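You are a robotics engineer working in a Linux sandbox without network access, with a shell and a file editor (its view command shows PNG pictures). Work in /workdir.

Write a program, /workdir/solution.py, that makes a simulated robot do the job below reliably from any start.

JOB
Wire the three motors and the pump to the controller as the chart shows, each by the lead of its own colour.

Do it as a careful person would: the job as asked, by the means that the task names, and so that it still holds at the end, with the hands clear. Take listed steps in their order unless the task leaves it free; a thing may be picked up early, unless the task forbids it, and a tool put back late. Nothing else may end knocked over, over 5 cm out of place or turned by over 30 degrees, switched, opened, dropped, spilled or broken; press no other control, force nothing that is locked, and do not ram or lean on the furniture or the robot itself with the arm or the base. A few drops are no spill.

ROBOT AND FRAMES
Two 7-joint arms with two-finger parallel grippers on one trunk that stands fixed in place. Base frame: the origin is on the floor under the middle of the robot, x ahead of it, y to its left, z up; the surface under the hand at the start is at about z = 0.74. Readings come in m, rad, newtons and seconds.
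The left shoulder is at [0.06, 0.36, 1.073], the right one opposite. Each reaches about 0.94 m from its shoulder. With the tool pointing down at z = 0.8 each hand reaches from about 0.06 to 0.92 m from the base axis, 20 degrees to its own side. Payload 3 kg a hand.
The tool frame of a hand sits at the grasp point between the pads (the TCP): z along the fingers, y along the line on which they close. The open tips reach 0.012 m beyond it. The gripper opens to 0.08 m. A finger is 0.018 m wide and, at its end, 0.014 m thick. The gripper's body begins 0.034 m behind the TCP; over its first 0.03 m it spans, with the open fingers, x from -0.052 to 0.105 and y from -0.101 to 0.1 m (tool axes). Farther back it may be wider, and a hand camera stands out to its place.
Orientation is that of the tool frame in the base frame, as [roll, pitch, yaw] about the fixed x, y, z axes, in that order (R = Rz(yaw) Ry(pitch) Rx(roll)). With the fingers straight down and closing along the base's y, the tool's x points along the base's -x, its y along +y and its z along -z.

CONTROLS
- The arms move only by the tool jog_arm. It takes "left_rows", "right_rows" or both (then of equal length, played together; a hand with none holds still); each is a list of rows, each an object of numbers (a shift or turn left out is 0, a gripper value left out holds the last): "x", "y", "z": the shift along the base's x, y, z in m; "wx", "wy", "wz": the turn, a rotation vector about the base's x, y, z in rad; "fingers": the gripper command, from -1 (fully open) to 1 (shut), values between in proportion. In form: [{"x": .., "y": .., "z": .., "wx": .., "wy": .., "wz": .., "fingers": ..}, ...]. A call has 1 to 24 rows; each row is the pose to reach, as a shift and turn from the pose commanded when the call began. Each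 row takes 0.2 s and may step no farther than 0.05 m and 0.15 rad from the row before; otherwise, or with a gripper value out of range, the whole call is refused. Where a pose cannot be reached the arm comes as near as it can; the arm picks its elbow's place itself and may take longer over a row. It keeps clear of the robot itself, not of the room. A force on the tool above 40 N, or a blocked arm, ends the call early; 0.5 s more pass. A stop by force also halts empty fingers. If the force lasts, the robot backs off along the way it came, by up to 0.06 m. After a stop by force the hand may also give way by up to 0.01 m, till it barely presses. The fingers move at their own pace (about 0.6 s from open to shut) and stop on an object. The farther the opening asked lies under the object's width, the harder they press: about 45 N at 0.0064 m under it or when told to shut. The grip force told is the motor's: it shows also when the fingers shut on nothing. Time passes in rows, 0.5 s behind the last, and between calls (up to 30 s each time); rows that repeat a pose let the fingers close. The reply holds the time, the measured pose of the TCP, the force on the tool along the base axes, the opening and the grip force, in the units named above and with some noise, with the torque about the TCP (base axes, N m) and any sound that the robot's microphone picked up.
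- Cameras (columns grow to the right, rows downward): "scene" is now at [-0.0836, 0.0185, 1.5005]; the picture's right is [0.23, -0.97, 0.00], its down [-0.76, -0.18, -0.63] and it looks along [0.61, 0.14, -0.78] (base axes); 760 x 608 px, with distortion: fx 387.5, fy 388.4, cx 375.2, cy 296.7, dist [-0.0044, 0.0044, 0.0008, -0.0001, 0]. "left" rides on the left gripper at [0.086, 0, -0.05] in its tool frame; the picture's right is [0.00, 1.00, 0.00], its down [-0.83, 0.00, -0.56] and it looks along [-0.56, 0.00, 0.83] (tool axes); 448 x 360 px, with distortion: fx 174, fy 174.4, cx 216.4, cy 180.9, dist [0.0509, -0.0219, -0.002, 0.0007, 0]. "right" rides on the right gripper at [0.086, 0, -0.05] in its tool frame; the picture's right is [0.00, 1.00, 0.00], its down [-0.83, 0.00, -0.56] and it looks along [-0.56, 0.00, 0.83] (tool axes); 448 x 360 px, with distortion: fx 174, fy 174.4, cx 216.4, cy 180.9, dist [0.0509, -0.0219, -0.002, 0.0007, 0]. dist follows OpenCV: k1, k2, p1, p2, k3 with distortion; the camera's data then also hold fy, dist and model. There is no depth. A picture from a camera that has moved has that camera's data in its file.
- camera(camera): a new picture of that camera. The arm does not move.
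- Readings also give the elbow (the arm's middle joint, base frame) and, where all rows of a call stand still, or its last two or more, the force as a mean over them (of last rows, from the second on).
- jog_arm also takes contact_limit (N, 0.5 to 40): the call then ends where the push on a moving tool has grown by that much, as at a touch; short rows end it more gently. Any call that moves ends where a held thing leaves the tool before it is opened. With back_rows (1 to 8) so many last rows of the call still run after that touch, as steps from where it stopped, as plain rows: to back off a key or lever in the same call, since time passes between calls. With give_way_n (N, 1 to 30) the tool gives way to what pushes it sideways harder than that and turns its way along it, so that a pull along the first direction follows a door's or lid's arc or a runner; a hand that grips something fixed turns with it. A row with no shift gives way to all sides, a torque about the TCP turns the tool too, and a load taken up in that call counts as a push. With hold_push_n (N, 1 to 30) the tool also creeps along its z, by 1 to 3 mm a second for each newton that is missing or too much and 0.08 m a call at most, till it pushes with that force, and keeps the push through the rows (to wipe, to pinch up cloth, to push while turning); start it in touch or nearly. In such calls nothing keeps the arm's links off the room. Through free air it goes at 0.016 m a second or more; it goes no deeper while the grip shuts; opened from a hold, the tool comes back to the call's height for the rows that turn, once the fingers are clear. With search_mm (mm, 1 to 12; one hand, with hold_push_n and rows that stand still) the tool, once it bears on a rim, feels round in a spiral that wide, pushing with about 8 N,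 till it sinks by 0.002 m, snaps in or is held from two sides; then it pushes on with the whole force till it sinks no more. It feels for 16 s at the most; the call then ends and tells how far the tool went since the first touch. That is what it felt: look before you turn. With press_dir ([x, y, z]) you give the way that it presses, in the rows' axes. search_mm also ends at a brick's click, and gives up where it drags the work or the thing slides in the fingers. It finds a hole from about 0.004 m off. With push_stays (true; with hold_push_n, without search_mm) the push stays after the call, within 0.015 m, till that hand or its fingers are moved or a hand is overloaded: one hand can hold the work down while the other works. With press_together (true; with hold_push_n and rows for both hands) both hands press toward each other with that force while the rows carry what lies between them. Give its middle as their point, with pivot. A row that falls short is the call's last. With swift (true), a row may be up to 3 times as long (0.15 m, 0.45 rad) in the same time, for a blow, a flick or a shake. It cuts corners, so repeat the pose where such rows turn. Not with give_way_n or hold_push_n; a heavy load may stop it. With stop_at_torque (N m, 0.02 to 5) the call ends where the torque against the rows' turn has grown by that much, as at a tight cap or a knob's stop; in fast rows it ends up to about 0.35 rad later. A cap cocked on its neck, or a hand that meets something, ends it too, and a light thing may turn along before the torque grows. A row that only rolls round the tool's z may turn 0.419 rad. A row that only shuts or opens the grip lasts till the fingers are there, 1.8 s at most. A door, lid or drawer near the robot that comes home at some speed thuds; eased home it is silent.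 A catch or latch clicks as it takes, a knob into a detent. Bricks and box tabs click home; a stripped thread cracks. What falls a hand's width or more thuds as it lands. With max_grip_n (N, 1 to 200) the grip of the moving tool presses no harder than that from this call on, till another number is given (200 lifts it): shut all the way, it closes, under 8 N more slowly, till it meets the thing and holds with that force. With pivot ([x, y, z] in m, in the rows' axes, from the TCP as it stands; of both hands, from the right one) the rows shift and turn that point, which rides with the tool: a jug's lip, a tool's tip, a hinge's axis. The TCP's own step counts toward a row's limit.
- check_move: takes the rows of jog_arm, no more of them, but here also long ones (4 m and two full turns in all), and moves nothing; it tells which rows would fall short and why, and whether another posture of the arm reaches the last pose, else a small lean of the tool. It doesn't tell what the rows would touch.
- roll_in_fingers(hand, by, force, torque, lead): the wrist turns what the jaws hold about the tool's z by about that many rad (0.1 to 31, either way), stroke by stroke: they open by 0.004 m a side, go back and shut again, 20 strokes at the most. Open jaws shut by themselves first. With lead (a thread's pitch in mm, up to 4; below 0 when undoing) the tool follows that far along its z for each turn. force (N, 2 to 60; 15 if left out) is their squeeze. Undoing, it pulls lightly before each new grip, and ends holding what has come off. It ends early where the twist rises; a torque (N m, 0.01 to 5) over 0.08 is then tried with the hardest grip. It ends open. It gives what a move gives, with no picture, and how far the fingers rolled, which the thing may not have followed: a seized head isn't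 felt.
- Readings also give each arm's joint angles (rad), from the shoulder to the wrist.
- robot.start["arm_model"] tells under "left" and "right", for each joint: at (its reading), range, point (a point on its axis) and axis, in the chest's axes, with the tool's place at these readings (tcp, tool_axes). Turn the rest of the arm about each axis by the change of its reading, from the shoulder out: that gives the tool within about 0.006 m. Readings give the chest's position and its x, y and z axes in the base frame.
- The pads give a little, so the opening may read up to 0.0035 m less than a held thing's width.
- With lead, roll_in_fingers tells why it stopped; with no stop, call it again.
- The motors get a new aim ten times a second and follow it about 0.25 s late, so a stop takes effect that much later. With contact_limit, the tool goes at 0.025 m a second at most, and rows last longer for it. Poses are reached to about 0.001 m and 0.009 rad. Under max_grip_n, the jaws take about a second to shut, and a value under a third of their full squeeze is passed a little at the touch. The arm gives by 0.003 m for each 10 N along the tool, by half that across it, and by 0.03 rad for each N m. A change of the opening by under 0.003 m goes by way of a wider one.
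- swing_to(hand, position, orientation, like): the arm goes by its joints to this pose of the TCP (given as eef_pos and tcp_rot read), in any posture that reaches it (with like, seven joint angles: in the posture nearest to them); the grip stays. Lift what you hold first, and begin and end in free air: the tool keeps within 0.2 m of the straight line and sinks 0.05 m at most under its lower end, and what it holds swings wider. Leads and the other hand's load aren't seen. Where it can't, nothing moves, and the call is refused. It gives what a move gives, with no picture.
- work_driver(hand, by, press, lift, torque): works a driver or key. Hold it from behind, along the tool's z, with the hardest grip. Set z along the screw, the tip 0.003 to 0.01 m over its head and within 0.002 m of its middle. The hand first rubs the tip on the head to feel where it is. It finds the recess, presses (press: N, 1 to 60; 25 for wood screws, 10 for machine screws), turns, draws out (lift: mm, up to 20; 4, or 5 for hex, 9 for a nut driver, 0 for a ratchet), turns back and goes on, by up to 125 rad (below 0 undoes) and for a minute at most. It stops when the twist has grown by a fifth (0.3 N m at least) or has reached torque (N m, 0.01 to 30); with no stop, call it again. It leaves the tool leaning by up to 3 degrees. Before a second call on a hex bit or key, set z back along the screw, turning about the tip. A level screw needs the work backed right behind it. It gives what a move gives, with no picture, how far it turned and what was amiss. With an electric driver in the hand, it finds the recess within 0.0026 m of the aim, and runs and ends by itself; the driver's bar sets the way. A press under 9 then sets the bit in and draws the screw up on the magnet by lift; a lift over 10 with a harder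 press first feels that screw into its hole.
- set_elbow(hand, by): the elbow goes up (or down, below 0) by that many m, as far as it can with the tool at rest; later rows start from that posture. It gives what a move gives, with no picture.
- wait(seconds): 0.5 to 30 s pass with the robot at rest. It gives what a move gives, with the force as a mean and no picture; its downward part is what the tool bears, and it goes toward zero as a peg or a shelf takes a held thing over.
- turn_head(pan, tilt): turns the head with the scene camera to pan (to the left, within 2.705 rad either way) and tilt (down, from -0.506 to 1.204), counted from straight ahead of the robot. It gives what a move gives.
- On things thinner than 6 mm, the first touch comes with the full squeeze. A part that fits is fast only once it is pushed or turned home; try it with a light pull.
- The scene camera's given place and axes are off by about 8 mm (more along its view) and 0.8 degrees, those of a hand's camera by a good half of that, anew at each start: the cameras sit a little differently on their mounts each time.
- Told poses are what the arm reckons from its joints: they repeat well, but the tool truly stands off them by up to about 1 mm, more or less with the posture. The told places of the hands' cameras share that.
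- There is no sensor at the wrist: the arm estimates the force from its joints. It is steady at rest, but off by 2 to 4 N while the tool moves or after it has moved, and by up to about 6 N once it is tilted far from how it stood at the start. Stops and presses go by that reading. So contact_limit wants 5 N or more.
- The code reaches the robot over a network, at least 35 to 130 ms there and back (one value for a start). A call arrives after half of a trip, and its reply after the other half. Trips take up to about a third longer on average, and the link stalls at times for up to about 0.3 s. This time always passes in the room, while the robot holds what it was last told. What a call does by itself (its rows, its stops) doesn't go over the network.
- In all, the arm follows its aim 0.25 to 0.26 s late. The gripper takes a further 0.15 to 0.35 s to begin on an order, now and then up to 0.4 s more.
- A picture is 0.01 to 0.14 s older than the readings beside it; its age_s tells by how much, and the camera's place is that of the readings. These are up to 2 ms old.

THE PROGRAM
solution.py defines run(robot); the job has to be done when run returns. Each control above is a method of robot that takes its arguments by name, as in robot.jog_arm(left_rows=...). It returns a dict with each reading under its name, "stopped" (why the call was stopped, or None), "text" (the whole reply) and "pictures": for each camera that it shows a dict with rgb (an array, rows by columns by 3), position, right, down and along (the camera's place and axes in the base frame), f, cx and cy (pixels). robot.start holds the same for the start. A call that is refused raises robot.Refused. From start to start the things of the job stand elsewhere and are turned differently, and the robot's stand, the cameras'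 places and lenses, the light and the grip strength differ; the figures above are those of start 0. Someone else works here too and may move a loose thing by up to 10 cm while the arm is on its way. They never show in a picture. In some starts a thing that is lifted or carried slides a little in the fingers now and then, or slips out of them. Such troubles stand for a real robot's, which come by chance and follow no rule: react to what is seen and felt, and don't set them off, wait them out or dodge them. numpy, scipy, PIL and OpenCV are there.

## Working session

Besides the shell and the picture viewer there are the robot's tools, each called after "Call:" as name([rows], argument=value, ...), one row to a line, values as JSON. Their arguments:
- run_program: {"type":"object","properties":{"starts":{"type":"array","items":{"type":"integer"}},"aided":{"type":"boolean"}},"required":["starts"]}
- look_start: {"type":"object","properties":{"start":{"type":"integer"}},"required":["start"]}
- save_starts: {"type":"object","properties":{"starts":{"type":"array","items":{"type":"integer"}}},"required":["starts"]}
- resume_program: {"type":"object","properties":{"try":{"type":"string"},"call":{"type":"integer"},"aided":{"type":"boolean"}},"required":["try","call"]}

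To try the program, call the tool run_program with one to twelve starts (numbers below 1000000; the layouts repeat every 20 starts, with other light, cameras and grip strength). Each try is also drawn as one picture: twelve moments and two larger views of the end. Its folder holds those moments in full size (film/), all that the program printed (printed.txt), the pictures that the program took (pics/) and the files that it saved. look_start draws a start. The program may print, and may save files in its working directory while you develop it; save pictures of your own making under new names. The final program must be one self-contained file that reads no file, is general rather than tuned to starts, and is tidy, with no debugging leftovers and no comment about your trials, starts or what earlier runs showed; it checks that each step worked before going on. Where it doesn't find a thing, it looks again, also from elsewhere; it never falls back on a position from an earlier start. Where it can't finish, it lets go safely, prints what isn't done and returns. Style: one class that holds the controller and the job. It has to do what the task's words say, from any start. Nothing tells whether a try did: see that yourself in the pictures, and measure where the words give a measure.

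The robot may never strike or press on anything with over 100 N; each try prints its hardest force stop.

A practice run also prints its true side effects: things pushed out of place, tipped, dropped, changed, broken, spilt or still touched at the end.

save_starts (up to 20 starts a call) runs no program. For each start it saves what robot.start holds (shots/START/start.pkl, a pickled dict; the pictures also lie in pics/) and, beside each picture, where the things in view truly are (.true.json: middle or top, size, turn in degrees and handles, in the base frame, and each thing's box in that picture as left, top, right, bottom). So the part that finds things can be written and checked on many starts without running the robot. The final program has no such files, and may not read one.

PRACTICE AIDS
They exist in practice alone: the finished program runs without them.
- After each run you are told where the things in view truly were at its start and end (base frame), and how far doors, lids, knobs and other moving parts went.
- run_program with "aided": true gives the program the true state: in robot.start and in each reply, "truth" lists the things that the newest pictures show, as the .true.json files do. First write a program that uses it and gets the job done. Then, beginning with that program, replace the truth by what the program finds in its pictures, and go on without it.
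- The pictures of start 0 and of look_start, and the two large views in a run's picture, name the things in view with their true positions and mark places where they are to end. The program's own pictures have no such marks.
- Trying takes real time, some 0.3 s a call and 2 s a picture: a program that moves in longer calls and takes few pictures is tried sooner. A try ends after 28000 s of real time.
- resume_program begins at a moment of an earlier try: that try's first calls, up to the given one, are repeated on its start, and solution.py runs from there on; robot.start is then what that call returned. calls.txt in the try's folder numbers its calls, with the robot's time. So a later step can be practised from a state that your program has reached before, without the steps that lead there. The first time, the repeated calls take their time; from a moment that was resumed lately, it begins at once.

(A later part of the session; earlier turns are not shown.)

```bash
cd /workdir && ./mk.sh x_dev && cat src/a_vision.py
```

```text
"""Wire the three motors and the pump to the controller, each by the lead of its own colour.

The chart joins every device to the controller socket of the same colour. The program
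measures the eight sockets with the hand cameras, calibrating these on the way, and then
takes the plugs one at a time: look, grasp, check the grasp, push home until it snaps.
A plug that cannot be grasped squarely where it lies is first laid where it can, and one
that lies rolled on its edge is turned over with the help of the other hand. At the end
every socket is inspected, and a plug that does not look seated is pressed in again.

A tool pose is the array [x, y, z, yaw, tilt]: at yaw 0 the hand's camera looks along the
base's x, and a positive tilt swings the fingertips ahead. A plug's own x points along its
nose and its y across its width. Lengths are in metres and angles in radians.
"""
import itertools
from contextlib import suppress
from functools import partial
from operator import attrgetter
from types import SimpleNamespace as Record

import cv2
import numpy as np
from scipy.optimize import least_squares
from scipy.spatial.distance import cdist
from scipy.spatial.transform import Rotation

COLOURS = ("red", "blue", "yellow", "green")
SIDE = {"left": 1, "right": -1}
UP = np.array([0.0, 0.0, 1.0])
ORIGIN = Record(centre=np.zeros(3), axes=np.eye(3))

# The parts, as boxes given by their lowest and highest corner.
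BODY = np.array([[-0.012, -0.009, -0.007], [0.012, 0.009, 0.007]])
NOSE = np.array([[0.012, -0.006, -0.003], [0.021, 0.006, 0.003]])
BOOT = np.array([[-0.021, -0.003, -0.003], [-0.012, 0.003, 0.003]])
TAIL = np.array([[-0.08, -0.006, -0.005], [-0.012, 0.006, 0.003]])
FRAME = np.array([[0.0, -0.0131, -0.0111], [0.0, 0.0131, 0.0111]])
SEATED = np.array([[-0.045, -0.009, -0.007], [0.0, 0.009, 0.007]])
DEVICES = np.array([[[-0.012, -0.33, 0.0], [0.3, 0.33, 0.006]], [[0.0, -0.32, 0.0], [0.3, 0.32, 0.075]],
                    [[0.0, -0.09, 0.0], [0.3, 0.09, 0.086]], [[0.045, -0.32, 0.0], [0.3, 0.32, 0.096]],
                    [[0.085, -1.0, 0.0], [0.3, 1.0, 1.0]]])
WORK_AREA = np.array([[-0.32, -0.4, 0.007], [0.0, 0.5, 0.007]])
FINGER_FRONT = np.array([0.009, 0.0, 0.0])
BENCH_Z = 0.74
SOCKET_HEIGHT = 0.045
LOOK_HEIGHT = 0.095
TRAVEL_HEIGHT = 0.105
CLEAR_HEIGHT = 0.18  # above any loop that a cable can stand up in
LEAD_LENGTH = 0.5
WOOD = np.array([1.0, 0.83, 0.60])
COVER_AJAR, COVER_HOME = 0.75, 1.1  # see mouth_cover

# Limits on the work with any one lead.
PATIENCE = 5  # fruitless steps before stronger measures are taken
STEPS_PER_TURN = 10  # steps before the other leads get their turn
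STEPS_PER_INSPECTION = 6
MOST_STEPS = 20
MOST_LIFTS = 3


# ---------------------------------------------------------------- geometry

def wrapped(angle):
    return (angle + np.pi) % (2 * np.pi) - np.pi


def heading(yaw):
    return np.array([np.cos(yaw), np.sin(yaw), 0.0])


def yaw_of(vector):
    return np.arctan2(vector[1], vector[0])


def turned(yaw, pitch=0.0, roll=0.0):
    return Rotation.from_euler("xyz", [roll, pitch, yaw]).as_matrix()


def tool_axes(pose):
    return turned(pose[3], -pose[4]) * [-1, 1, -1]


def shifted(pose, shift):
    return np.r_[pose[:3] + shift, pose[3:]]


def corners(box):
    return np.array(list(itertools.product(*box.T)))


def in_world(thing, points):
    return thing.centre + points @ thing.axes.T


def in_frame(thing, points):
    return (points - thing.centre) @ thing.axes


def nudged(thing, change):
    """A copy of a thing, shifted and turned by six numbers in its own axes."""
    axes = thing.axes @ Rotation.from_rotvec(change[3:]).as_matrix()
    return Record(**{**vars(thing), "centre": in_world(thing, change[:3]), "axes": axes})


def carried(thing, old, new):
    """A copy of a thing that rode along while a frame went from its old place to a new one."""
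    return Record(**{**vars(thing), "centre": in_world(new, in_frame(old, thing.centre)),
                     "axes": new.axes @ old.axes.T @ thing.axes})


def pitch_between(one, other):
    return Rotation.from_matrix(one.axes.T @ other.axes).as_rotvec()[1]


def apart(one, other):
    return np.linalg.norm(one.centre - other.centre)


def bend_of(plug):
    """About where the lead of a lying plug doubles back."""
    return plug.centre - LEAD_LENGTH / 2 * heading(plug.yaw)


def box_distance(box, points):
    return np.linalg.norm(points - np.clip(points, box[0], box[1]), axis=-1)


def lattice(box, spacing):
    """Points that fill a box."""
    ticks = [np.linspace(a, b, int(np.ceil((b - a) / spacing)) + 1) for a, b in np.transpose(box)]
    return np.stack(np.meshgrid(*ticks, indexing="ij"), -1).reshape(-1, 3)


# ---------------------------------------------------------------- pictures

def camera_frame(picture):
    axes = np.transpose([picture["right"], picture["down"], picture["along"]])
    return Record(centre=np.array(picture["position"], float), axes=Rotation.from_matrix(axes).as_matrix())


def project(view, points):
    seen = in_frame(view, points)
    depth = np.maximum(seen[..., 2], 1e-3)
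    x, y = np.clip(seen[..., 0] / depth, -5, 5), np.clip(seen[..., 1] / depth, -5, 5)
    r2 = np.minimum(x * x + y * y, 3.0)
    k1, k2, p1, p2, k3 = view.dist
    gain = 1 + r2 * (k1 + r2 * (k2 + r2 * k3))
    bent = np.stack([x * gain + 2 * p1 * x * y + p2 * (r2 + 2 * x * x),
                     y * gain + 2 * p2 * x * y + p1 * (r2 + 2 * y * y)], -1)
    return bent * np.diag(view.matrix)[:2] + view.matrix[:2, 2]


def ray(view, pixel):
    flat = cv2.undistortPoints(np.array([[pixel]], float), view.matrix, view.dist).ravel()
    return view.axes @ np.r_[flat, 1.0]


def sample(image, pixels):
    """The image's values at a two-dimensional array of pixels; 0 outside it."""
    return cv2.remap(image, pixels.astype(np.float32), None, cv2.INTER_LINEAR)


def ramp(value, zero, one):
    return np.clip((value - zero) / (one - zero), 0, 1)


def disc(size):
    return cv2.getStructuringElement(cv2.MORPH_ELLIPSE, (size, size))


def wood_colour(rgb):
    """The colour of the bench in a picture."""
    hue, sat, value = cv2.split(cv2.cvtColor(rgb, cv2.COLOR_RGB2HSV))
    wooden = (hue > 20) & (hue < 50) & (sat > 0.27) & (sat < 0.6) & (value > 0.25)
    return np.median(rgb[wooden], axis=0) if wooden.sum() > 500 else 0.55 * WOOD


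def colour_layers(rgb):
    """How much each pixel looks like a lead, the bench, a pale nose or a dark part."""
    hue, sat, value = cv2.split(cv2.cvtColor(cv2.GaussianBlur(rgb, (0, 0), 0.7), cv2.COLOR_RGB2HSV))
    value = value / float(wood_colour(rgb)[0])

    def near(middle, span):
        return ramp(np.abs((hue - middle + 180) % 360 - 180), span + 4, span - 4)

    vivid = ramp(sat * value, 0.07, 0.15)
    layers = {"red": np.minimum(near(357, 18), ramp(sat, 0.38, 0.52)),
              "blue": np.minimum(near(222, 28), ramp(sat, 0.28, 0.44)),
              "green": np.minimum(near(132, 45), ramp(sat, 0.26, 0.42)),
              "yellow": np.minimum(near(47, 12), ramp(sat * hue / 60, 0.36, 0.48))}
    layers = {colour: np.minimum(layer, vivid) for colour, layer in layers.items()}
    layers["lead"] = np.max(list(layers.values()), axis=0)
    plain = 1 - layers["lead"]
    layers["rich"] = ramp(sat, 0.5, 0.6) * vivid
    layers["pale"] = ramp(sat, 0.33, 0.18) * ramp(value, 0.45, 0.7)
    layers["dark"] = ramp(value, 0.7, 0.45) * plain
    layers["wood"] = near(35, 16) * ramp(sat, 0.15, 0.25) * ramp(value, 0.3, 0.42) * plain
    layers["seen"] = np.ones_like(plain)
    return layers


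def silhouette(view, thing, shape, grow):
    """A mask of the picture where a convex part of a thing is, grown by so many pixels."""
    pixels = np.int32(np.round(8 * project(view, in_world(thing, shape))))
    mask = cv2.fillConvexPoly(np.zeros(view.rgb.shape[:2], np.uint8), cv2.convexHull(pixels), 1, shift=3)
    return np.float32(cv2.dilate(mask, np.ones((2 * grow + 1,) * 2, np.uint8)))


def outline(view, thing, shape):
    """Evenly spaced points on a convex part's outline, and its normals there in the picture."""
    pixels = project(view, in_world(thing, shape))
    hull = cv2.convexHull(np.float32(pixels), returnPoints=False).ravel()
    hull = np.r_[hull, hull[0]]
    edges = np.diff(pixels[hull], axis=0)
    lengths = np.linalg.norm(edges, axis=1) + 1e-9
    marks = np.r_[0, np.cumsum(lengths)]
    stops = np.linspace(0, marks[-1], int(np.clip(marks[-1] / 2, 8, 80)) + 2)[1:-1]
    points = np.transpose([np.interp(stops, marks, column) for column in shape[hull].T])
    normals = edges[:, ::-1] * [1, -1] / lengths[:, None]
    return points, normals[np.searchsorted(marks, stops) - 1]


def outline_hits(view, thing, shape, layer, reach, hidden=None):
    """Where a layer of the picture has the edge that belongs to each point of an outline."""
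    points, normals = outline(view, thing, shape)
    start = project(view, in_world(thing, points))
    shown = np.ones(len(start), bool) if hidden is None else sample(hidden, start[None])[0] < 0.5

    def across(image, steps):
        return sample(image, start[:, None] + steps[..., None] * normals[:, None])

    steps = np.arange(-reach, reach + 1.5, 0.25)
    inside = across(view.layers[layer], steps[None]) > 0.5
    gaps = np.where(inside[:, :-1] & ~inside[:, 1:], np.abs(steps[:-1] - 0.5), np.inf)
    offsets = steps[gaps.argmin(1)] - 0.25
    for _ in range(3):
        window = offsets[:, None] + np.linspace(-2, 2, 17)
        profile = across(view.rgb, window)
        outer = profile[:, -3:].mean(1, keepdims=True)
        contrast = profile[:, :3].mean(1, keepdims=True) - outer
        filled = ((profile - outer) * contrast).sum(2) / ((contrast ** 2).sum(2) + 1e-6)
        offsets = offsets + 4.25 * (np.clip(filled, 0, 1).mean(1) - 0.5)
    hits = start + offsets[:, None] * normals
    found = shown & np.isfinite(gaps.min(1)) & (np.abs(offsets) < reach)
    found &= across(view.layers["seen"], window).min(1) > 0.99
    return Record(points=points[found], normals=normals[found], pixels=hits[found], tried=shown.sum())


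def edge_misses(view, thing, hits):
    return ((project(view, in_world(thing, hits.points)) - hits.pixels) * hits.normals).sum(1)


def tempered(misses, scale):
    """Residuals in which outliers count for little."""
    return np.sign(misses) * np.sqrt(np.log1p((misses / scale) ** 2))


def plug_shapes():
    """The plug's rounded body, its nose and its tapering boot as sets of points."""
    rounding = np.array([way for way in itertools.product((-1, 0, 1), repeat=3) if any(way)])
    rounding = 0.0012 * rounding / np.linalg.norm(rounding, axis=1, keepdims=True)
    body = (corners(BODY - 0.0012 * np.sign(BODY))[:, None] + rounding).reshape(-1, 3)
    boot = [[x, radius * np.cos(angle), radius * np.sin(angle)]
            for x, radius in ((-0.012, 0.0038), (-0.021, 0.0026)) for angle in np.radians(range(0, 360, 30))]
    return body, corners(NOSE), np.array(boot)


def fit_plug(view, plug, freedom, roll=0.0):
    """Move a plug, rolled so far in its frame, until its outlines fit the picture; `fit` is the share that does."""
    change, freedom = np.zeros(6), np.array(freedom)
    body, nose, boot = (shape @ turned(0, 0, roll).T for shape in plug_shapes())
    parts = [(boot, "dark"), (body, plug.colour), (nose, "pale")]
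    if in_frame(plug, view.centre)[0] > 0:
        parts.reverse()

    def misses(change, all_hits):
        moved = nudged(plug, change * freedom)
        return np.concatenate([edge_misses(view, moved, hits) for hits in all_hits])

    for reach in (5, 3, 1.5):
        moved = nudged(plug, change * freedom)
        all_hits, nearer = [], np.zeros_like(view.layers["seen"])
        for shape, layer in parts:
            all_hits.append(outline_hits(view, moved, shape, layer, reach, hidden=nearer))
            nearer += silhouette(view, moved, shape, 1)
        change = least_squares(lambda x: np.r_[tempered(misses(x, all_hits), reach / 2), x], change).x
    fitted = nudged(plug, change * freedom)
    fitted.fit = (np.abs(misses(change, all_hits)) < 0.8).sum() / sum(hits.tried for hits in all_hits)
    return fitted


def fit_seated_plug(view, home):
    """The plug that a picture from above shows in a socket, be it home or a little way out."""
    starts = (nudged(home, np.r_[depth, np.zeros(5)]) for depth in (0.002, 0, -0.002, -0.004, -0.006))
    fits = (fit_plug(view, start, [0.002, 0.003, 0.0005, 0.01, 0.03, 0.15]) for start in starts)
    return max(fits, key=attrgetter("fit"))


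def mouth_cover(view, plug):
    """The strength of colour over a socket's mouth as a share of its frame's.

    A plug that is home hides the dark mouth and gives more than 1; one that is ajar shows a
    little of its pale nose and gives less.
    """
    def chroma(left, up, width, height):
        patch = lattice([[0, -width / 2, -height / 2], [0, width / 2, height / 2]], 0.001) + [BODY[1, 0], left, up]
        return sample(strength, project(view, in_world(plug, patch[None])))

    strength = np.ptp(view.rgb, axis=2) * view.layers[plug.colour]
    frame = np.median([chroma(left, 0, 0.003, 0.016) for left in (0.0105, -0.0105)])
    mouth = min(chroma(left, up, 0.006, 0.002).mean() for left in (0.003, 0, -0.003) for up in (0.002, 0, -0.002))
    return mouth / (frame + 0.01)


def plug_stencil(axes, sight, size):
    """Weights on the lead, pale and dark layers that a plug leaves in a millimetre plan."""
    def shadow(box):
        points = corners(box) @ axes.T
        flat = (points - np.outer(points[:, 2] / sight[2], sight))[:, 1::-1] * 1000 + size // 2
        image = np.zeros((size, size), np.uint8)
        return cv2.fillConvexPoly(image, cv2.convexHull(np.int32(np.round(flat * 8))), 1, shift=3) > 0

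    body, nose, boot = shadow(BODY - 0.0004 * np.sign(BODY)), shadow(NOSE), shadow(BOOT)
    if axes[:, 0] @ sight < 0:
        body, boot = body & ~nose, boot & ~body
    else:
        body, nose = body & ~boot, nose & ~body
    rim = (cv2.dilate(np.uint8(body), np.ones((7, 7), np.uint8)) > 0) & ~body
    return np.dstack([body / body.sum() - 0.5 * rim / rim.sum(),
                      0.5 * (nose - 0.5 * boot) / max(nose.sum(), 50),
                      0.3 * (boot - 0.2 * nose) / max(boot.sum(), 30)]).astype(np.float32)


def plan_of(view, colour, grid):
    """A lead's own, the pale and the dark layer on a millimetre grid, bridged under other cables."""
    pixels = project(view, grid)
    own, pale, dark, lead = (sample(view.layers[name], pixels) for name in (colour, "pale", "dark", "lead"))
    crossed = cv2.dilate(lead - own, disc(31)) * cv2.dilate(sample(view.layers["rich"], pixels), disc(3))
    bridged = cv2.morphologyEx(own, cv2.MORPH_CLOSE, disc(17)) * np.maximum(crossed, cv2.dilate(lead - own, disc(5)))
    veiled = 0.45 * cv2.morphologyEx(lead - own, cv2.MORPH_TOPHAT, disc(11))
    return np.dstack([np.max([own, bridged, veiled], axis=0), pale, dark])


def match_plug(view, colour, near, span):
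    """The lying plug that best explains the picture within span millimetres of a point."""
    size = 65
    ticks = np.arange(-(size // 2) - span, size // 2 + span + 1) / 1000
    grid = near + np.stack(np.meshgrid(ticks, ticks, [0.0], indexing="ij"), -1)[:, :, 0]
    plan = plan_of(view, colour, grid)

    def best_at(yaw):
        scores = cv2.matchTemplate(plan, plug_stencil(turned(yaw), near - view.centre, size), cv2.TM_CCORR)
        _, score, _, (column, row) = cv2.minMaxLoc(scores)
        return Record(colour=colour, centre=grid[row + size // 2, column + size // 2], axes=turned(yaw),
                      yaw=wrapped(yaw), score=score, view=view)

    rough = max(map(best_at, np.radians(np.arange(0, 360, 12))), key=attrgetter("score"))
    return max(map(best_at, rough.yaw + np.radians(np.arange(-8, 9, 2))), key=attrgetter("score"))


def find_plugs(view, grid):
    """The plugs that lie within a millimetre grid of points at their height."""
    plugs = []
    for colour in COLOURS:
        mask = np.uint8(plan_of(view, colour, grid)[..., 0] > 0.5)
        thickness = cv2.distanceTransform(np.pad(mask, 1), cv2.DIST_L2, 5)[1:-1, 1:-1].copy()
        for _ in range(5):
            _, thickest, _, (column, row) = cv2.minMaxLoc(thickness)
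            if thickest < 4.2:
                break
            cv2.circle(thickness, (column, row), 15, 0, -1)
            plugs.append(match_plug(view, colour, grid[row, column], 10))
    return plugs


def cable_runs(view, colour, grid):
    """Straight stretches of a cable that lie clear of other leads, each given as if a plug lay there."""
    pixels = project(view, grid - 0.004 * UP)
    own = grid[sample(view.layers[colour], pixels) > 0.5]
    others = grid[sample(view.layers["lead"] - view.layers[colour], pixels) > 0.5]
    runs = []
    for point in own[::15]:
        near = own[np.linalg.norm(own - point, axis=1) < 0.015]
        crowd = np.sum(np.linalg.norm(others - point, axis=1) < 0.015)
        _, spread, ways = np.linalg.svd((near - near.mean(0)) / np.sqrt(len(near)), full_matrices=False)
        if len(near) > 60 and crowd < 5 and spread[1] < min(0.0035, spread[0] / 2):
            yaw = yaw_of(ways[0])
            runs.append(Record(colour=colour, centre=near.mean(0), axes=turned(yaw), yaw=yaw, view=view))
    return runs


def stray_cables(plug):
    """The leads in the plug's picture, less the plug itself and the cable right behind it."""
    own = sum(silhouette(plug.view, plug, corners(box), 3) for box in (BODY, TAIL))
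    return plug.view.layers["lead"] - plug.view.layers[plug.colour] * np.minimum(own, 1)


def find_crossings(view, grid):
    """The places on a millimetre grid where one lead's cable hides a piece of another's."""
    pixels = project(view, grid - 0.004 * UP)
    plans = {colour: sample(view.layers[colour], pixels) for colour in COLOURS}
    crossings = []
    for lower in COLOURS:
        plugs = cv2.dilate(cv2.erode(np.uint8(plans[lower] > 0.4), disc(13)), disc(21))
        cable = np.uint8((plans[lower] > 0.17) > plugs)
        contours = cv2.findContours(cable, cv2.RETR_EXTERNAL, cv2.CHAIN_APPROX_NONE)[0]
        for one, other in itertools.combinations([contour[:, 0] for contour in contours if len(contour) > 30], 2):
            gaps = cdist(one, other)
            i, j = np.unravel_index(gaps.argmin(), gaps.shape)
            between = np.linspace(one[i], other[j], 25)[None, 5:-5]
            crossings += [Record(upper=upper, lower=lower, centre=sample(grid, between)[0].mean(0)) for upper in COLOURS
                          if upper != lower and gaps[i, j] < 35 and sample(plans[upper], between).max() > 0.12]
    return crossings


def frame_blobs(view):
    """Coloured patches of a socket's size on a dark face."""
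    blobs = []
    for colour in COLOURS:
        mask = np.uint8(view.layers[colour] > 0.5)
        for contour in cv2.findContours(mask, cv2.RETR_EXTERNAL, cv2.CHAIN_APPROX_NONE)[0]:
            if len(contour) < 12:
                continue
            patch = cv2.fillConvexPoly(np.zeros_like(mask), cv2.convexHull(contour), 1)
            rim = cv2.dilate(patch, np.ones((7, 7), np.uint8)) > cv2.dilate(patch, np.ones((3, 3), np.uint8))
            pixel = np.argwhere(patch).mean(0)[::-1]
            sight = ray(view, pixel)
            if view.layers["dark"][rim].mean() < 0.7 or sight[2] > -0.05:
                continue
            centre = view.centre + sight * (BENCH_Z + SOCKET_HEIGHT - view.centre[2]) / sight[2]
            expected = cv2.convexHull(np.float32(project(view, centre + corners(FRAME))))
            shared = cv2.intersectConvexConvex(expected, np.float32(cv2.convexHull(contour)))[0]
            if shared > 0.35 * max(cv2.contourArea(expected), patch.sum()):
                blobs.append(Record(colour=colour, centre=centre, pixel=pixel))
    return blobs


def between_fingers(views, tool):
    """The pixel midway between the open fingertips, whose edges stand still in all of a hand's pictures.

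    The tool frame belongs to the last picture.
    """
    slopes = [np.hypot(*np.gradient(view.rgb, axis=(0, 1))).sum(2) for view in views]
    strip = FINGER_FRONT + lattice([[0, -0.0625, -0.015], [0, 0.0625, 0.015]], 0.0005).reshape(251, -1, 3)
    edges = sample(np.float32(np.percentile(slopes, 25, axis=0)), project(views[-1], in_world(tool, strip)))
    shift = max(range(-40, 41), key=lambda rows: (edges * np.roll(edges[::-1], rows, axis=0)).sum())
    return project(views[-1], in_world(tool, FINGER_FRONT + [0, 0.0005 * shift / 2, 0]))


def adjust(views, tool, sockets):
    """Solve for a camera's error on its mount and for the sockets' places together."""
    middle = between_fingers(views, tool)
    freedom = np.r_[[0.003] * 3, [0.006] * 3, [0.03] * 3 * len(sockets)]

    def state(x):
        x = x * freedom
        return ([nudged(view, x[:6]) for view in views],
                [nudged(socket, np.r_[shift, 0, 0, 0]) for socket, shift in zip(sockets, x[6:].reshape(-1, 3))])

    def blob_residuals(x, pairs):
        cameras, frames = state(x)
        misses = [project(cameras[i], frames[j].centre) - pixel for i, j, pixel in pairs]
        return np.r_[6 * tempered(np.ravel(misses), 4.0), x]

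    def edge_residuals(x, pairs):
        cameras, frames = state(x)
        misses = [tempered(edge_misses(cameras[i], frames[j], hits), 0.6) for i, j, hits in pairs]
        aside = project(cameras[-1], in_world(tool, FINGER_FRONT)) - middle
        return np.concatenate(misses + [x, 10 * aside[:1]])

    pairs = [(i, j, blob.pixel) for i, view in enumerate(views) for blob in frame_blobs(view)
             for j, socket in enumerate(sockets)
             if blob.colour == socket.colour and np.linalg.norm(blob.centre - socket.centre) < 0.08]
    x = least_squares(blob_residuals, np.zeros(len(freedom)), args=(pairs,)).x
    for reach in (3, 1.5):
        cameras, frames = state(x)
        pairs = [(i, j, outline_hits(camera, frame, corners(FRAME), frame.colour, reach))
                 for i, camera in enumerate(cameras) for j, frame in enumerate(frames)
                 if np.linalg.norm(frame.centre - camera.centre) < 0.33]
        pairs = [(i, j, hits) for i, j, hits in pairs if len(hits.points) > 0.6 * hits.tried]
        x = least_squares(edge_residuals, x, args=(pairs,), max_nfev=15).x
    sightings = [sum(j == index for _, j, _ in pairs) for index in range(len(sockets))]
    return (x * freedom)[:6], [frame.centre for frame in state(x)[1]], sightings
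```

```bash
cd /workdir && cat src/b_control.py
```

```text
# ---------------------------------------------------------------- the hand

# Points on the gripper's body, its camera and one finger, in the tool frame.
PALM = np.vstack([lattice([[-0.021, -0.102, -0.034], [0.021, 0.102, -0.034]], 0.012),
                  lattice([[-0.032, -0.104, -0.064], [0.032, 0.104, -0.064]], 0.07),
                  lattice([[-0.052, -0.016, -0.064], [-0.021, 0.016, -0.034]], 0.016),
                  lattice([[0.077, -0.012, -0.056], [0.095, 0.012, -0.044]], 0.012),
                  lattice([[0.033, -0.012, -0.059], [0.105, 0.012, -0.059]], 0.012)])
FINGER = np.vstack([lattice([[-0.009, 0.0, 0.0], [0.009, 0.014, 0.012]], 0.007),
                    lattice([[-0.01, 0.0, -0.026], [0.01, 0.026, -0.013]], 0.013)])
FINGER_MIDLINE = np.vstack([np.linspace([0.009, 0.004, 0.003], [0.01, 0.017, -0.022], 25),
                            np.linspace([0.01, 0.017, -0.023], [0.01, 0.017, -0.034], 12)])
WRIST_RANGE = 2.85


def other_hand(hand):
    return "left" if hand == "right" else "right"


def both_fingers(points, opening):
    one = points + [0, opening / 2, 0]
    return np.vstack([one, one * [1, -1, 1]])


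def tool_frame(pose):
    return Record(centre=pose[:3], axes=tool_axes(pose))


def is_clear(pose, opening, obstacles, margin=0.002):
    """Whether the hand at a pose keeps off all obstacles, given as pairs of a frame and a box."""
    points = in_world(tool_frame(pose), np.vstack([PALM, both_fingers(FINGER, opening)]))
    margins = margin + min(2 * margin, 0.003) * (np.arange(len(points)) < len(PALM))
    return all((box_distance(box, in_frame(thing, points)) > margins).all() for thing, box in obstacles)


def tip_depth(tilt):
    """How far the fingertips reach below the TCP."""
    return 0.012 * np.cos(tilt) + 0.009 * abs(np.sin(tilt))


def shoulder(hand):
    return np.array([0.06, 0.36 * SIDE[hand], 1.073])


def spare_reach(hand, pose):
    """How much farther the arm could comfortably stretch at a pose."""
    along = tool_axes(pose)[:, 2]
    span = pose[:3] - 0.207 * along - shoulder(hand)
    across = np.linalg.norm(span - (span @ along) * along) - 0.088
    return 0.695 - np.hypot(across, span @ along)


def wrist_middle(hand, point):
    return yaw_of(point - shoulder(hand)) - 0.785 * SIDE[hand]


def wrist_yaw(hand, point, yaw):
    """The same direction as yaw within the wrist's range, or None."""
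    turn = wrapped(yaw - wrist_middle(hand, point))
    return wrist_middle(hand, point) + turn if abs(turn) < WRIST_RANGE else None


def within_reach(hand, pose):
    """The pose, drawn toward the shoulder and turned back as far as need be."""
    for _ in range(100):
        if spare_reach(hand, pose) > 0:
            break
        pose = shifted(pose, 0.005 * heading(yaw_of(shoulder(hand) - pose[:3])))
    middle = wrist_middle(hand, pose[:3])
    return np.r_[pose[:3], np.clip(pose[3], middle - WRIST_RANGE, middle + WRIST_RANGE), pose[4]]


def make_grip(turn, skew, tilt, along, floor, opening, widths, cost):
    """A way to hold a lying plug.

    The tool is turned from the nose by `turn` plus `skew` and stands `along` the plug from
    its middle, with the fingertips `floor` over the bench. The fingers come down at
    `opening`, and a good hold reads an opening within `widths`.
    """
    sweep = lattice([[-0.009, 0, 0.012], [0.009, 0.004 + opening / 2, 0.012]], 0.003)
    gap = lattice([[-0.009, -opening / 2, 0.012], [0.009, opening / 2, 0.012]], 0.002)
    return Record(turn=turn, skew=skew, tilt=tilt, along=along, floor=floor, opening=opening,
                  widths=widths, cost=cost, soles=both_fingers(sweep, 0.02), gap=gap)


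def square_grips(skews=(0,), floors=(0.002,), openings=(0.034,), setbacks=(0,)):
    """Grips across the plug's width that leave its nose free, the best first."""
    grips = []
    stances = ((0, 0.18, 0), (0, 0.05, 0.3), (0, 0.3, 0.4), (0, 0.45, 3),
               (np.pi, -0.3, 0.8), (np.pi, -0.45, 1.6), (np.pi, -0.65, 4))
    for (turn, tilt, cost), skew, floor, opening, back in itertools.product(stances, skews, floors, openings, setbacks):
        along = -0.0035 - 0.009 * abs(np.sin(tilt)) - back
        cost += 5 * abs(skew) + (300 + 1000 * abs(tilt)) * (floor - 0.002) + 80 * (0.034 - opening) + 300 * abs(back)
        grips.append(make_grip(turn, skew, tilt, along, floor, opening, (0.0155, 0.0195), cost))
    return sorted(grips, key=attrgetter("cost"))


def pinching_grips():
    """Grips that serve only to move a plug: by its length, or by two opposite corners."""
    grips = []
    for turn, tilt in itertools.product((np.pi / 2, -np.pi / 2), (0, 0.3, -0.3, 0.55, -0.55)):
        for skew, opening in itertools.product((0, 0.18, -0.18), (0.038, 0.031)):
            cost = 2 + abs(tilt) + 5 * abs(skew) + 60 * (0.038 - opening)
            grips.append(make_grip(turn, skew, tilt, 0, 0.0112 - 0.003 * abs(tilt), opening, (0.021, 0.035), cost))
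        for skew, floor in itertools.product((0.5, -0.5, 0.7, -0.7), (0.002, 0.0045)):
            grips.append(make_grip(turn, skew, tilt, 0.004, floor, 0.052, (0.0155, 0.04), 4 + abs(tilt) + 200 * floor))
    return grips


def cable_grips():
    """Grips on a lying cable, the best first."""
    stances = itertools.product((0, np.pi), (0, 0.35, -0.35, 0.7, -0.7), (0, 0.25, -0.25))
    grips = [make_grip(turn, skew, tilt, 0, 0.001, 0.024 + 0.015 * abs(skew), (0.0015, 0.01), abs(skew) + abs(tilt))
             for turn, skew, tilt in stances]
    return sorted(grips, key=attrgetter("cost"))


def leans_badly(pitch, grip):
    """Whether a grip on a plug that lies at this pitch would make the hand lean badly at a socket."""
    return pitch != 0 and (grip.turn not in (0, np.pi) or not 0.05 < abs(grip.tilt) + pitch < 0.6)


def grip_pose(hand, plug, grip):
    """The tool pose for a grip on a level plug, or None where the arm cannot take it."""
    point = plug.centre + grip.along * heading(plug.yaw) + (grip.floor + tip_depth(grip.tilt) + BODY[0, 2]) * UP
    yaw = wrist_yaw(hand, point, plug.yaw + grip.turn + grip.skew)
    if yaw is not None and spare_reach(hand, np.r_[point, yaw, grip.tilt]) > 0:
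        return np.r_[point, yaw, grip.tilt]
    return None


PLAIN_GRIPS = square_grips()
NARROW_GRIP = square_grips(openings=(0.023,))[0]
SQUARE_GRIPS = square_grips((0, 0.17, -0.17, 0.3, -0.3), (0.002, 0.005), (0.034, 0.028, 0.024), (0, 0.0025, -0.002))
CARRYING_GRIPS = sorted(SQUARE_GRIPS + pinching_grips(), key=attrgetter("cost"))
CABLE_GRIPS = cable_grips()


class Wiring:
    """The arms' controller and the wiring job."""

    def __init__(self, robot):
        self.robot = robot
        self.reply = robot.start
        self.pose = {hand: np.zeros(5) for hand in SIDE}
        self.axes = {}
        self.camera = {}
        for hand in SIDE:
            self.adopt_measured(hand)
            self.camera[hand] = carried(camera_frame(robot.start["pictures"][hand]), self.tool(hand), ORIGIN)
        self.mount = dict.fromkeys(SIDE, np.zeros(6))
        self.balance = {}
        self.latched = 0
        self.popped = False
        self.stand = None
        self.inward = None
        self.grid = None
        self.sockets = []
        self.active = None
        self.plugs = []
        self.overview = None
        self.crossings = []
        self.steps = dict.fromkeys(COLOURS, 0)
        self.trouble = dict.fromkeys(COLOURS, 0)
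        self.lifts_left = dict.fromkeys(COLOURS, MOST_LIFTS)
        self.overlaps = set()
        self.held_pitch = 0.0
        self.current = None
        self.misses = []

    # ------------------------------------------------------------ control

    def take(self, reply):
        """Keep a reply's readings, and count the plugs heard to snap in or to pop out."""
        self.reply = {**self.reply, **reply}
        sounds = " ".join(line for line in reply["text"].splitlines() if line.startswith("heard"))
        self.popped |= "pop" in sounds
        self.latched += sounds.count("snap") - sounds.count("pop")
        return reply

    def tool(self, hand):
        """The measured tool frame."""
        return Record(centre=np.array(self.reply[hand + "_eef_pos"]),
                      axes=Rotation.from_euler("xyz", self.reply[hand + "_tcp_rot"]).as_matrix())

    def opening(self, hand):
        return self.reply[hand + "_opening"]

    def adopt_measured(self, hand):
        tool = self.tool(hand)
        ahead, yaw = -tool.axes[:, 0], self.pose[hand][3]
        self.pose[hand] = np.r_[tool.centre, yaw + wrapped(yaw_of(ahead) - yaw), np.arcsin(ahead[2])]
        self.axes[hand] = tool.axes

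    def jog(self, hand, poses, opening=None, spin=0.0, **options):
        """Play poses, spun about the tool's own axis, as the rows of one call; true if the arm got to the last."""
        rows, turn = [], Rotation.identity()
        for pose in poses:
            step = (Rotation.from_matrix(tool_axes(pose) @ turned(spin) @ self.axes[hand].T) * turn.inv()).as_rotvec()
            turn = Rotation.from_rotvec(step * 0.145 / max(np.linalg.norm(step), 0.145)) * turn
            values = np.r_[pose[:3] - self.pose[hand][:3], turn.as_rotvec()].tolist()
            rows.append(dict(zip(("x", "y", "z", "wx", "wy", "wz"), values)))
            if opening is not None:
                rows[-1]["fingers"] = float(np.clip(1 - opening / 0.04, -1, 1))
        self.take(self.robot.jog_arm(**{hand + "_rows": rows}, **options))
        if self.reply["stopped"] or "hold_push_n" in options or "out of reach" in self.reply["text"]:
            self.adopt_measured(hand)
        else:
            self.pose[hand], self.axes[hand] = np.array(poses[-1]), turn.as_matrix() @ self.axes[hand]
        return not self.reply["stopped"] and np.linalg.norm((self.pose[hand] - poses[-1])[:3]) < 0.005

    def move(self, hand, *waypoints, speed=0.2, **options):
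        """Go through the waypoints in straight lines; true if nothing stopped the arm."""
        poses = [self.pose[hand]]
        for goal in waypoints:
            change = goal - poses[-1]
            rows = max(np.linalg.norm(change[:3]) / (0.2 * speed), np.linalg.norm(change[3:]) / 0.12, 1)
            poses += list(np.linspace(poses[-1], goal, int(np.ceil(rows)) + 1)[1:])
        return all(self.jog(hand, poses[first:first + 22], **options) for first in range(1, len(poses), 22))

    def settle(self):
        self.take(self.robot.wait(seconds=0.5))

    def is_off(self, hand):
        """Whether the measured pose differs noticeably from the one asked for."""
        tool = self.tool(hand)
        return (np.linalg.norm(tool.centre - self.pose[hand][:3]) > 0.0007
                or Rotation.from_matrix(tool.axes.T @ self.axes[hand]).magnitude() > 0.01)

    def glide(self, hand, *waypoints, **options):
        """A move through free air that ends at rest and on its goal."""
        if not self.move(hand, *waypoints, **options):
            return False
        if self.is_off(hand):
            self.settle()
        if self.is_off(hand):
            self.adopt_measured(hand)
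            return self.move(hand, waypoints[-1], speed=0.05)
        return True

    def travel(self, hand, goal, height=TRAVEL_HEIGHT, **options):
        """Go to a pose by a way that keeps above the leads and the devices."""
        start = self.pose[hand]
        way = [np.r_[pose[:2], max(pose[2], BENCH_Z + height), pose[3:]] for pose in (start, goal)]
        return self.glide(hand, *way, goal, **options)

    def rise(self, hand, height, **options):
        return self.glide(hand, shifted(self.pose[hand], height * UP), speed=0.06, **options)

    def grip(self, hand, opening):
        return self.jog(hand, [self.pose[hand]], opening)

    def is_twisted(self, hand):
        """Whether the upper arm or the forearm has rolled far from its easy posture."""
        angles = self.reply[hand + "_joint angles"]
        return max(abs(angles[2]), abs(angles[4])) > 1.3

    def untwist(self, hand, pose):
        """Swing an arm that is high in the air to a pose, into its easy posture, if the robot can."""
        orientation = Rotation.from_matrix(tool_axes(pose)).as_euler("xyz")
        with suppress(self.robot.Refused):
            self.take(self.robot.swing_to(hand=hand, position=pose[:3].tolist(), orientation=orientation.tolist(),
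                                          like=list(map(float, self.robot.start[hand + "_joint angles"]))))
            self.pose[hand] = pose
            self.adopt_measured(hand)

    def park(self, hand):
        """Take an empty hand aside, and untwist its arm there."""
        pose = np.array([0.36, 0.58 * SIDE[hand], BENCH_Z + 0.27, 0, 0])
        self.travel(hand, pose, CLEAR_HEIGHT)
        if self.is_twisted(hand):
            self.untwist(hand, pose)

    def use(self, hand):
        """Give the bench to one hand."""
        if self.active != hand:
            self.park(other_hand(hand))
            self.active = hand

    def look(self, hand):
        """A picture by a hand's camera, which is placed by the tool's reading so that the two agree."""
        picture = self.take(self.robot.camera(camera=hand))["pictures"][hand]
        rgb = picture["rgb"].astype(np.float32) / 255
        if hand not in self.balance:
            gains = WOOD / wood_colour(rgb)
            self.balance[hand] = np.float32(gains / gains[1])
        rgb *= self.balance[hand]
        matrix = np.array([[picture["f"], 0, picture["cx"]],
                           [0, picture.get("fy", picture["f"]), picture["cy"]], [0, 0, 1.0]])
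        view = Record(rgb=rgb, layers=colour_layers(rgb), matrix=matrix,
                      dist=np.array(picture.get("dist", np.zeros(5)), float), **vars(self.camera[hand]))
        return nudged(carried(view, ORIGIN, self.tool(hand)), self.mount[hand])

    def look_from(self, hand, pose):
        """A picture from about a pose: from nearer if it is out of reach, from higher if a device is in the way."""
        if self.is_twisted(hand):
            self.park(hand)
        pose = within_reach(hand, pose)
        while self.stand and pose[2] < BENCH_Z + 0.12 and not is_clear(pose, 0.08, self.devices(), 0.008):
            pose = shifted(pose, 0.005 * UP)
        self.travel(hand, pose, np.clip(pose[2] - BENCH_Z, TRAVEL_HEIGHT, CLEAR_HEIGHT), opening=0.08)
        self.settle()
        return self.look(hand)

    # ------------------------------------------------------------ the sockets

    def at_stand(self, gap, left, height, yaw=0.0, tilt=0.0):
        """A tool pose by its gap to the sockets' faces, its place along them and its height."""
        point = in_world(self.stand, np.array([-gap, left, height]))
        return np.r_[point, yaw + yaw_of(self.stand.axes[:, 0]), tilt]

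    def set_stand(self):
        """Lay the stand's frame on the bench under the sockets, with x leading into them."""
        centres = np.array([socket.centre for socket in self.sockets])
        slope = np.polyfit(centres[:, 1], centres[:, 0], 1)[0]
        self.stand = Record(centre=centres.mean(0) - SOCKET_HEIGHT * UP, axes=turned(-np.arctan(slope)))
        self.inward = self.stand.axes[:, 0]
        points = lattice(WORK_AREA, 0.001)
        self.grid = in_world(self.stand, points.reshape(len(np.unique(points[:, 0])), -1, 3))
        for socket in self.sockets:
            socket.axes = self.stand.axes

    @staticmethod
    def socket_row(blobs):
        """Two sockets of each colour among the blobs that stand in one row, from right to left."""
        centres = np.array([blob.centre for blob in blobs])
        row = []
        for a, b in itertools.combinations(centres, 2):
            if abs(a[1] - b[1]) > max(0.2, 2 * abs(a[0] - b[0])):
                off = np.abs((centres - a) @ heading(yaw_of(b - a) + np.pi / 2))
                row = max(row, [blob for blob, miss in zip(blobs, off) if miss < 0.03], key=len)
        sockets = []
        for colour in COLOURS:
            rest = np.array([blob.centre for blob in row if blob.colour == colour])
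            for _ in range(2):
                if not len(rest):
                    return []
                gaps = np.abs(rest[:, 1, None] - rest[:, 1])
                gaps = gaps[(gaps < 0.025).sum(1).argmax()]
                sockets.append(Record(colour=colour, centre=np.median(rest[gaps < 0.025], axis=0),
                                      places={}, laid=None, pushed=False, filled=False, proud=False, cover=0.0))
                rest = rest[gaps > 0.06]
        return sorted(sockets, key=lambda socket: socket.centre[1])

    def find_stand(self):
        blobs = []
        for x, y, height in ((0.47, 0.16, 0.17), (0.53, 0.24, 0.15), (0.42, 0.05, 0.15), (0.55, 0.05, 0.2)):
            for hand, side in SIDE.items():
                self.use(hand)
                blobs += frame_blobs(self.look_from(hand, np.array([x, side * y, BENCH_Z + height, 0, 0.45])))
            self.sockets = self.socket_row(blobs)
            if self.sockets:
                self.set_stand()
                return True
        return False

    def measure_sockets(self, hand):
        """Calibrate a hand's camera and measure the sockets that this hand can serve."""
        self.use(hand)
        side = SIDE[hand]
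        ordered = self.sockets[::side]
        outer = np.mean([in_frame(self.stand, socket.centre)[1] for socket in ordered[6:]])
        views = []
        for aside in (0.0, 0.03, -0.03):
            for gap, left, height, yaw, tilt in (
                    (0.10, outer, 0.13, 0, 0.1), (0.08, outer, 0.09, -0.3 * side, 0.45),
                    (0.09, 0.07 * side, 0.12, -0.8 * side, 0.25), (0.08, 0, 0.085, 0, 0.5),
                    (0.07, 0, 0.13, 0, -0.1), (0.09, -0.04 * side, 0.12, 0.8 * side, 0.25)):
                views.append(self.look_from(hand, self.at_stand(gap, left + aside, height, yaw, tilt)))
            mount, centres, sightings = adjust(views, self.tool(hand), ordered)
            if min(sightings[2:]) >= 2:
                self.mount[hand] = mount
                for socket, centre in zip(ordered[2:], centres[2:]):
                    socket.places[hand] = centre
                return True
        return False

    def survey_stand(self):
        for _ in range(2):
            self.mount = dict.fromkeys(self.mount, np.zeros(6))
            if self.find_stand() and all(self.measure_sockets(hand) for hand in ("right", "left")):
                for socket in self.sockets:
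                    socket.centre = np.mean(list(socket.places.values()), axis=0)
                self.set_stand()
                return True
        return False
```

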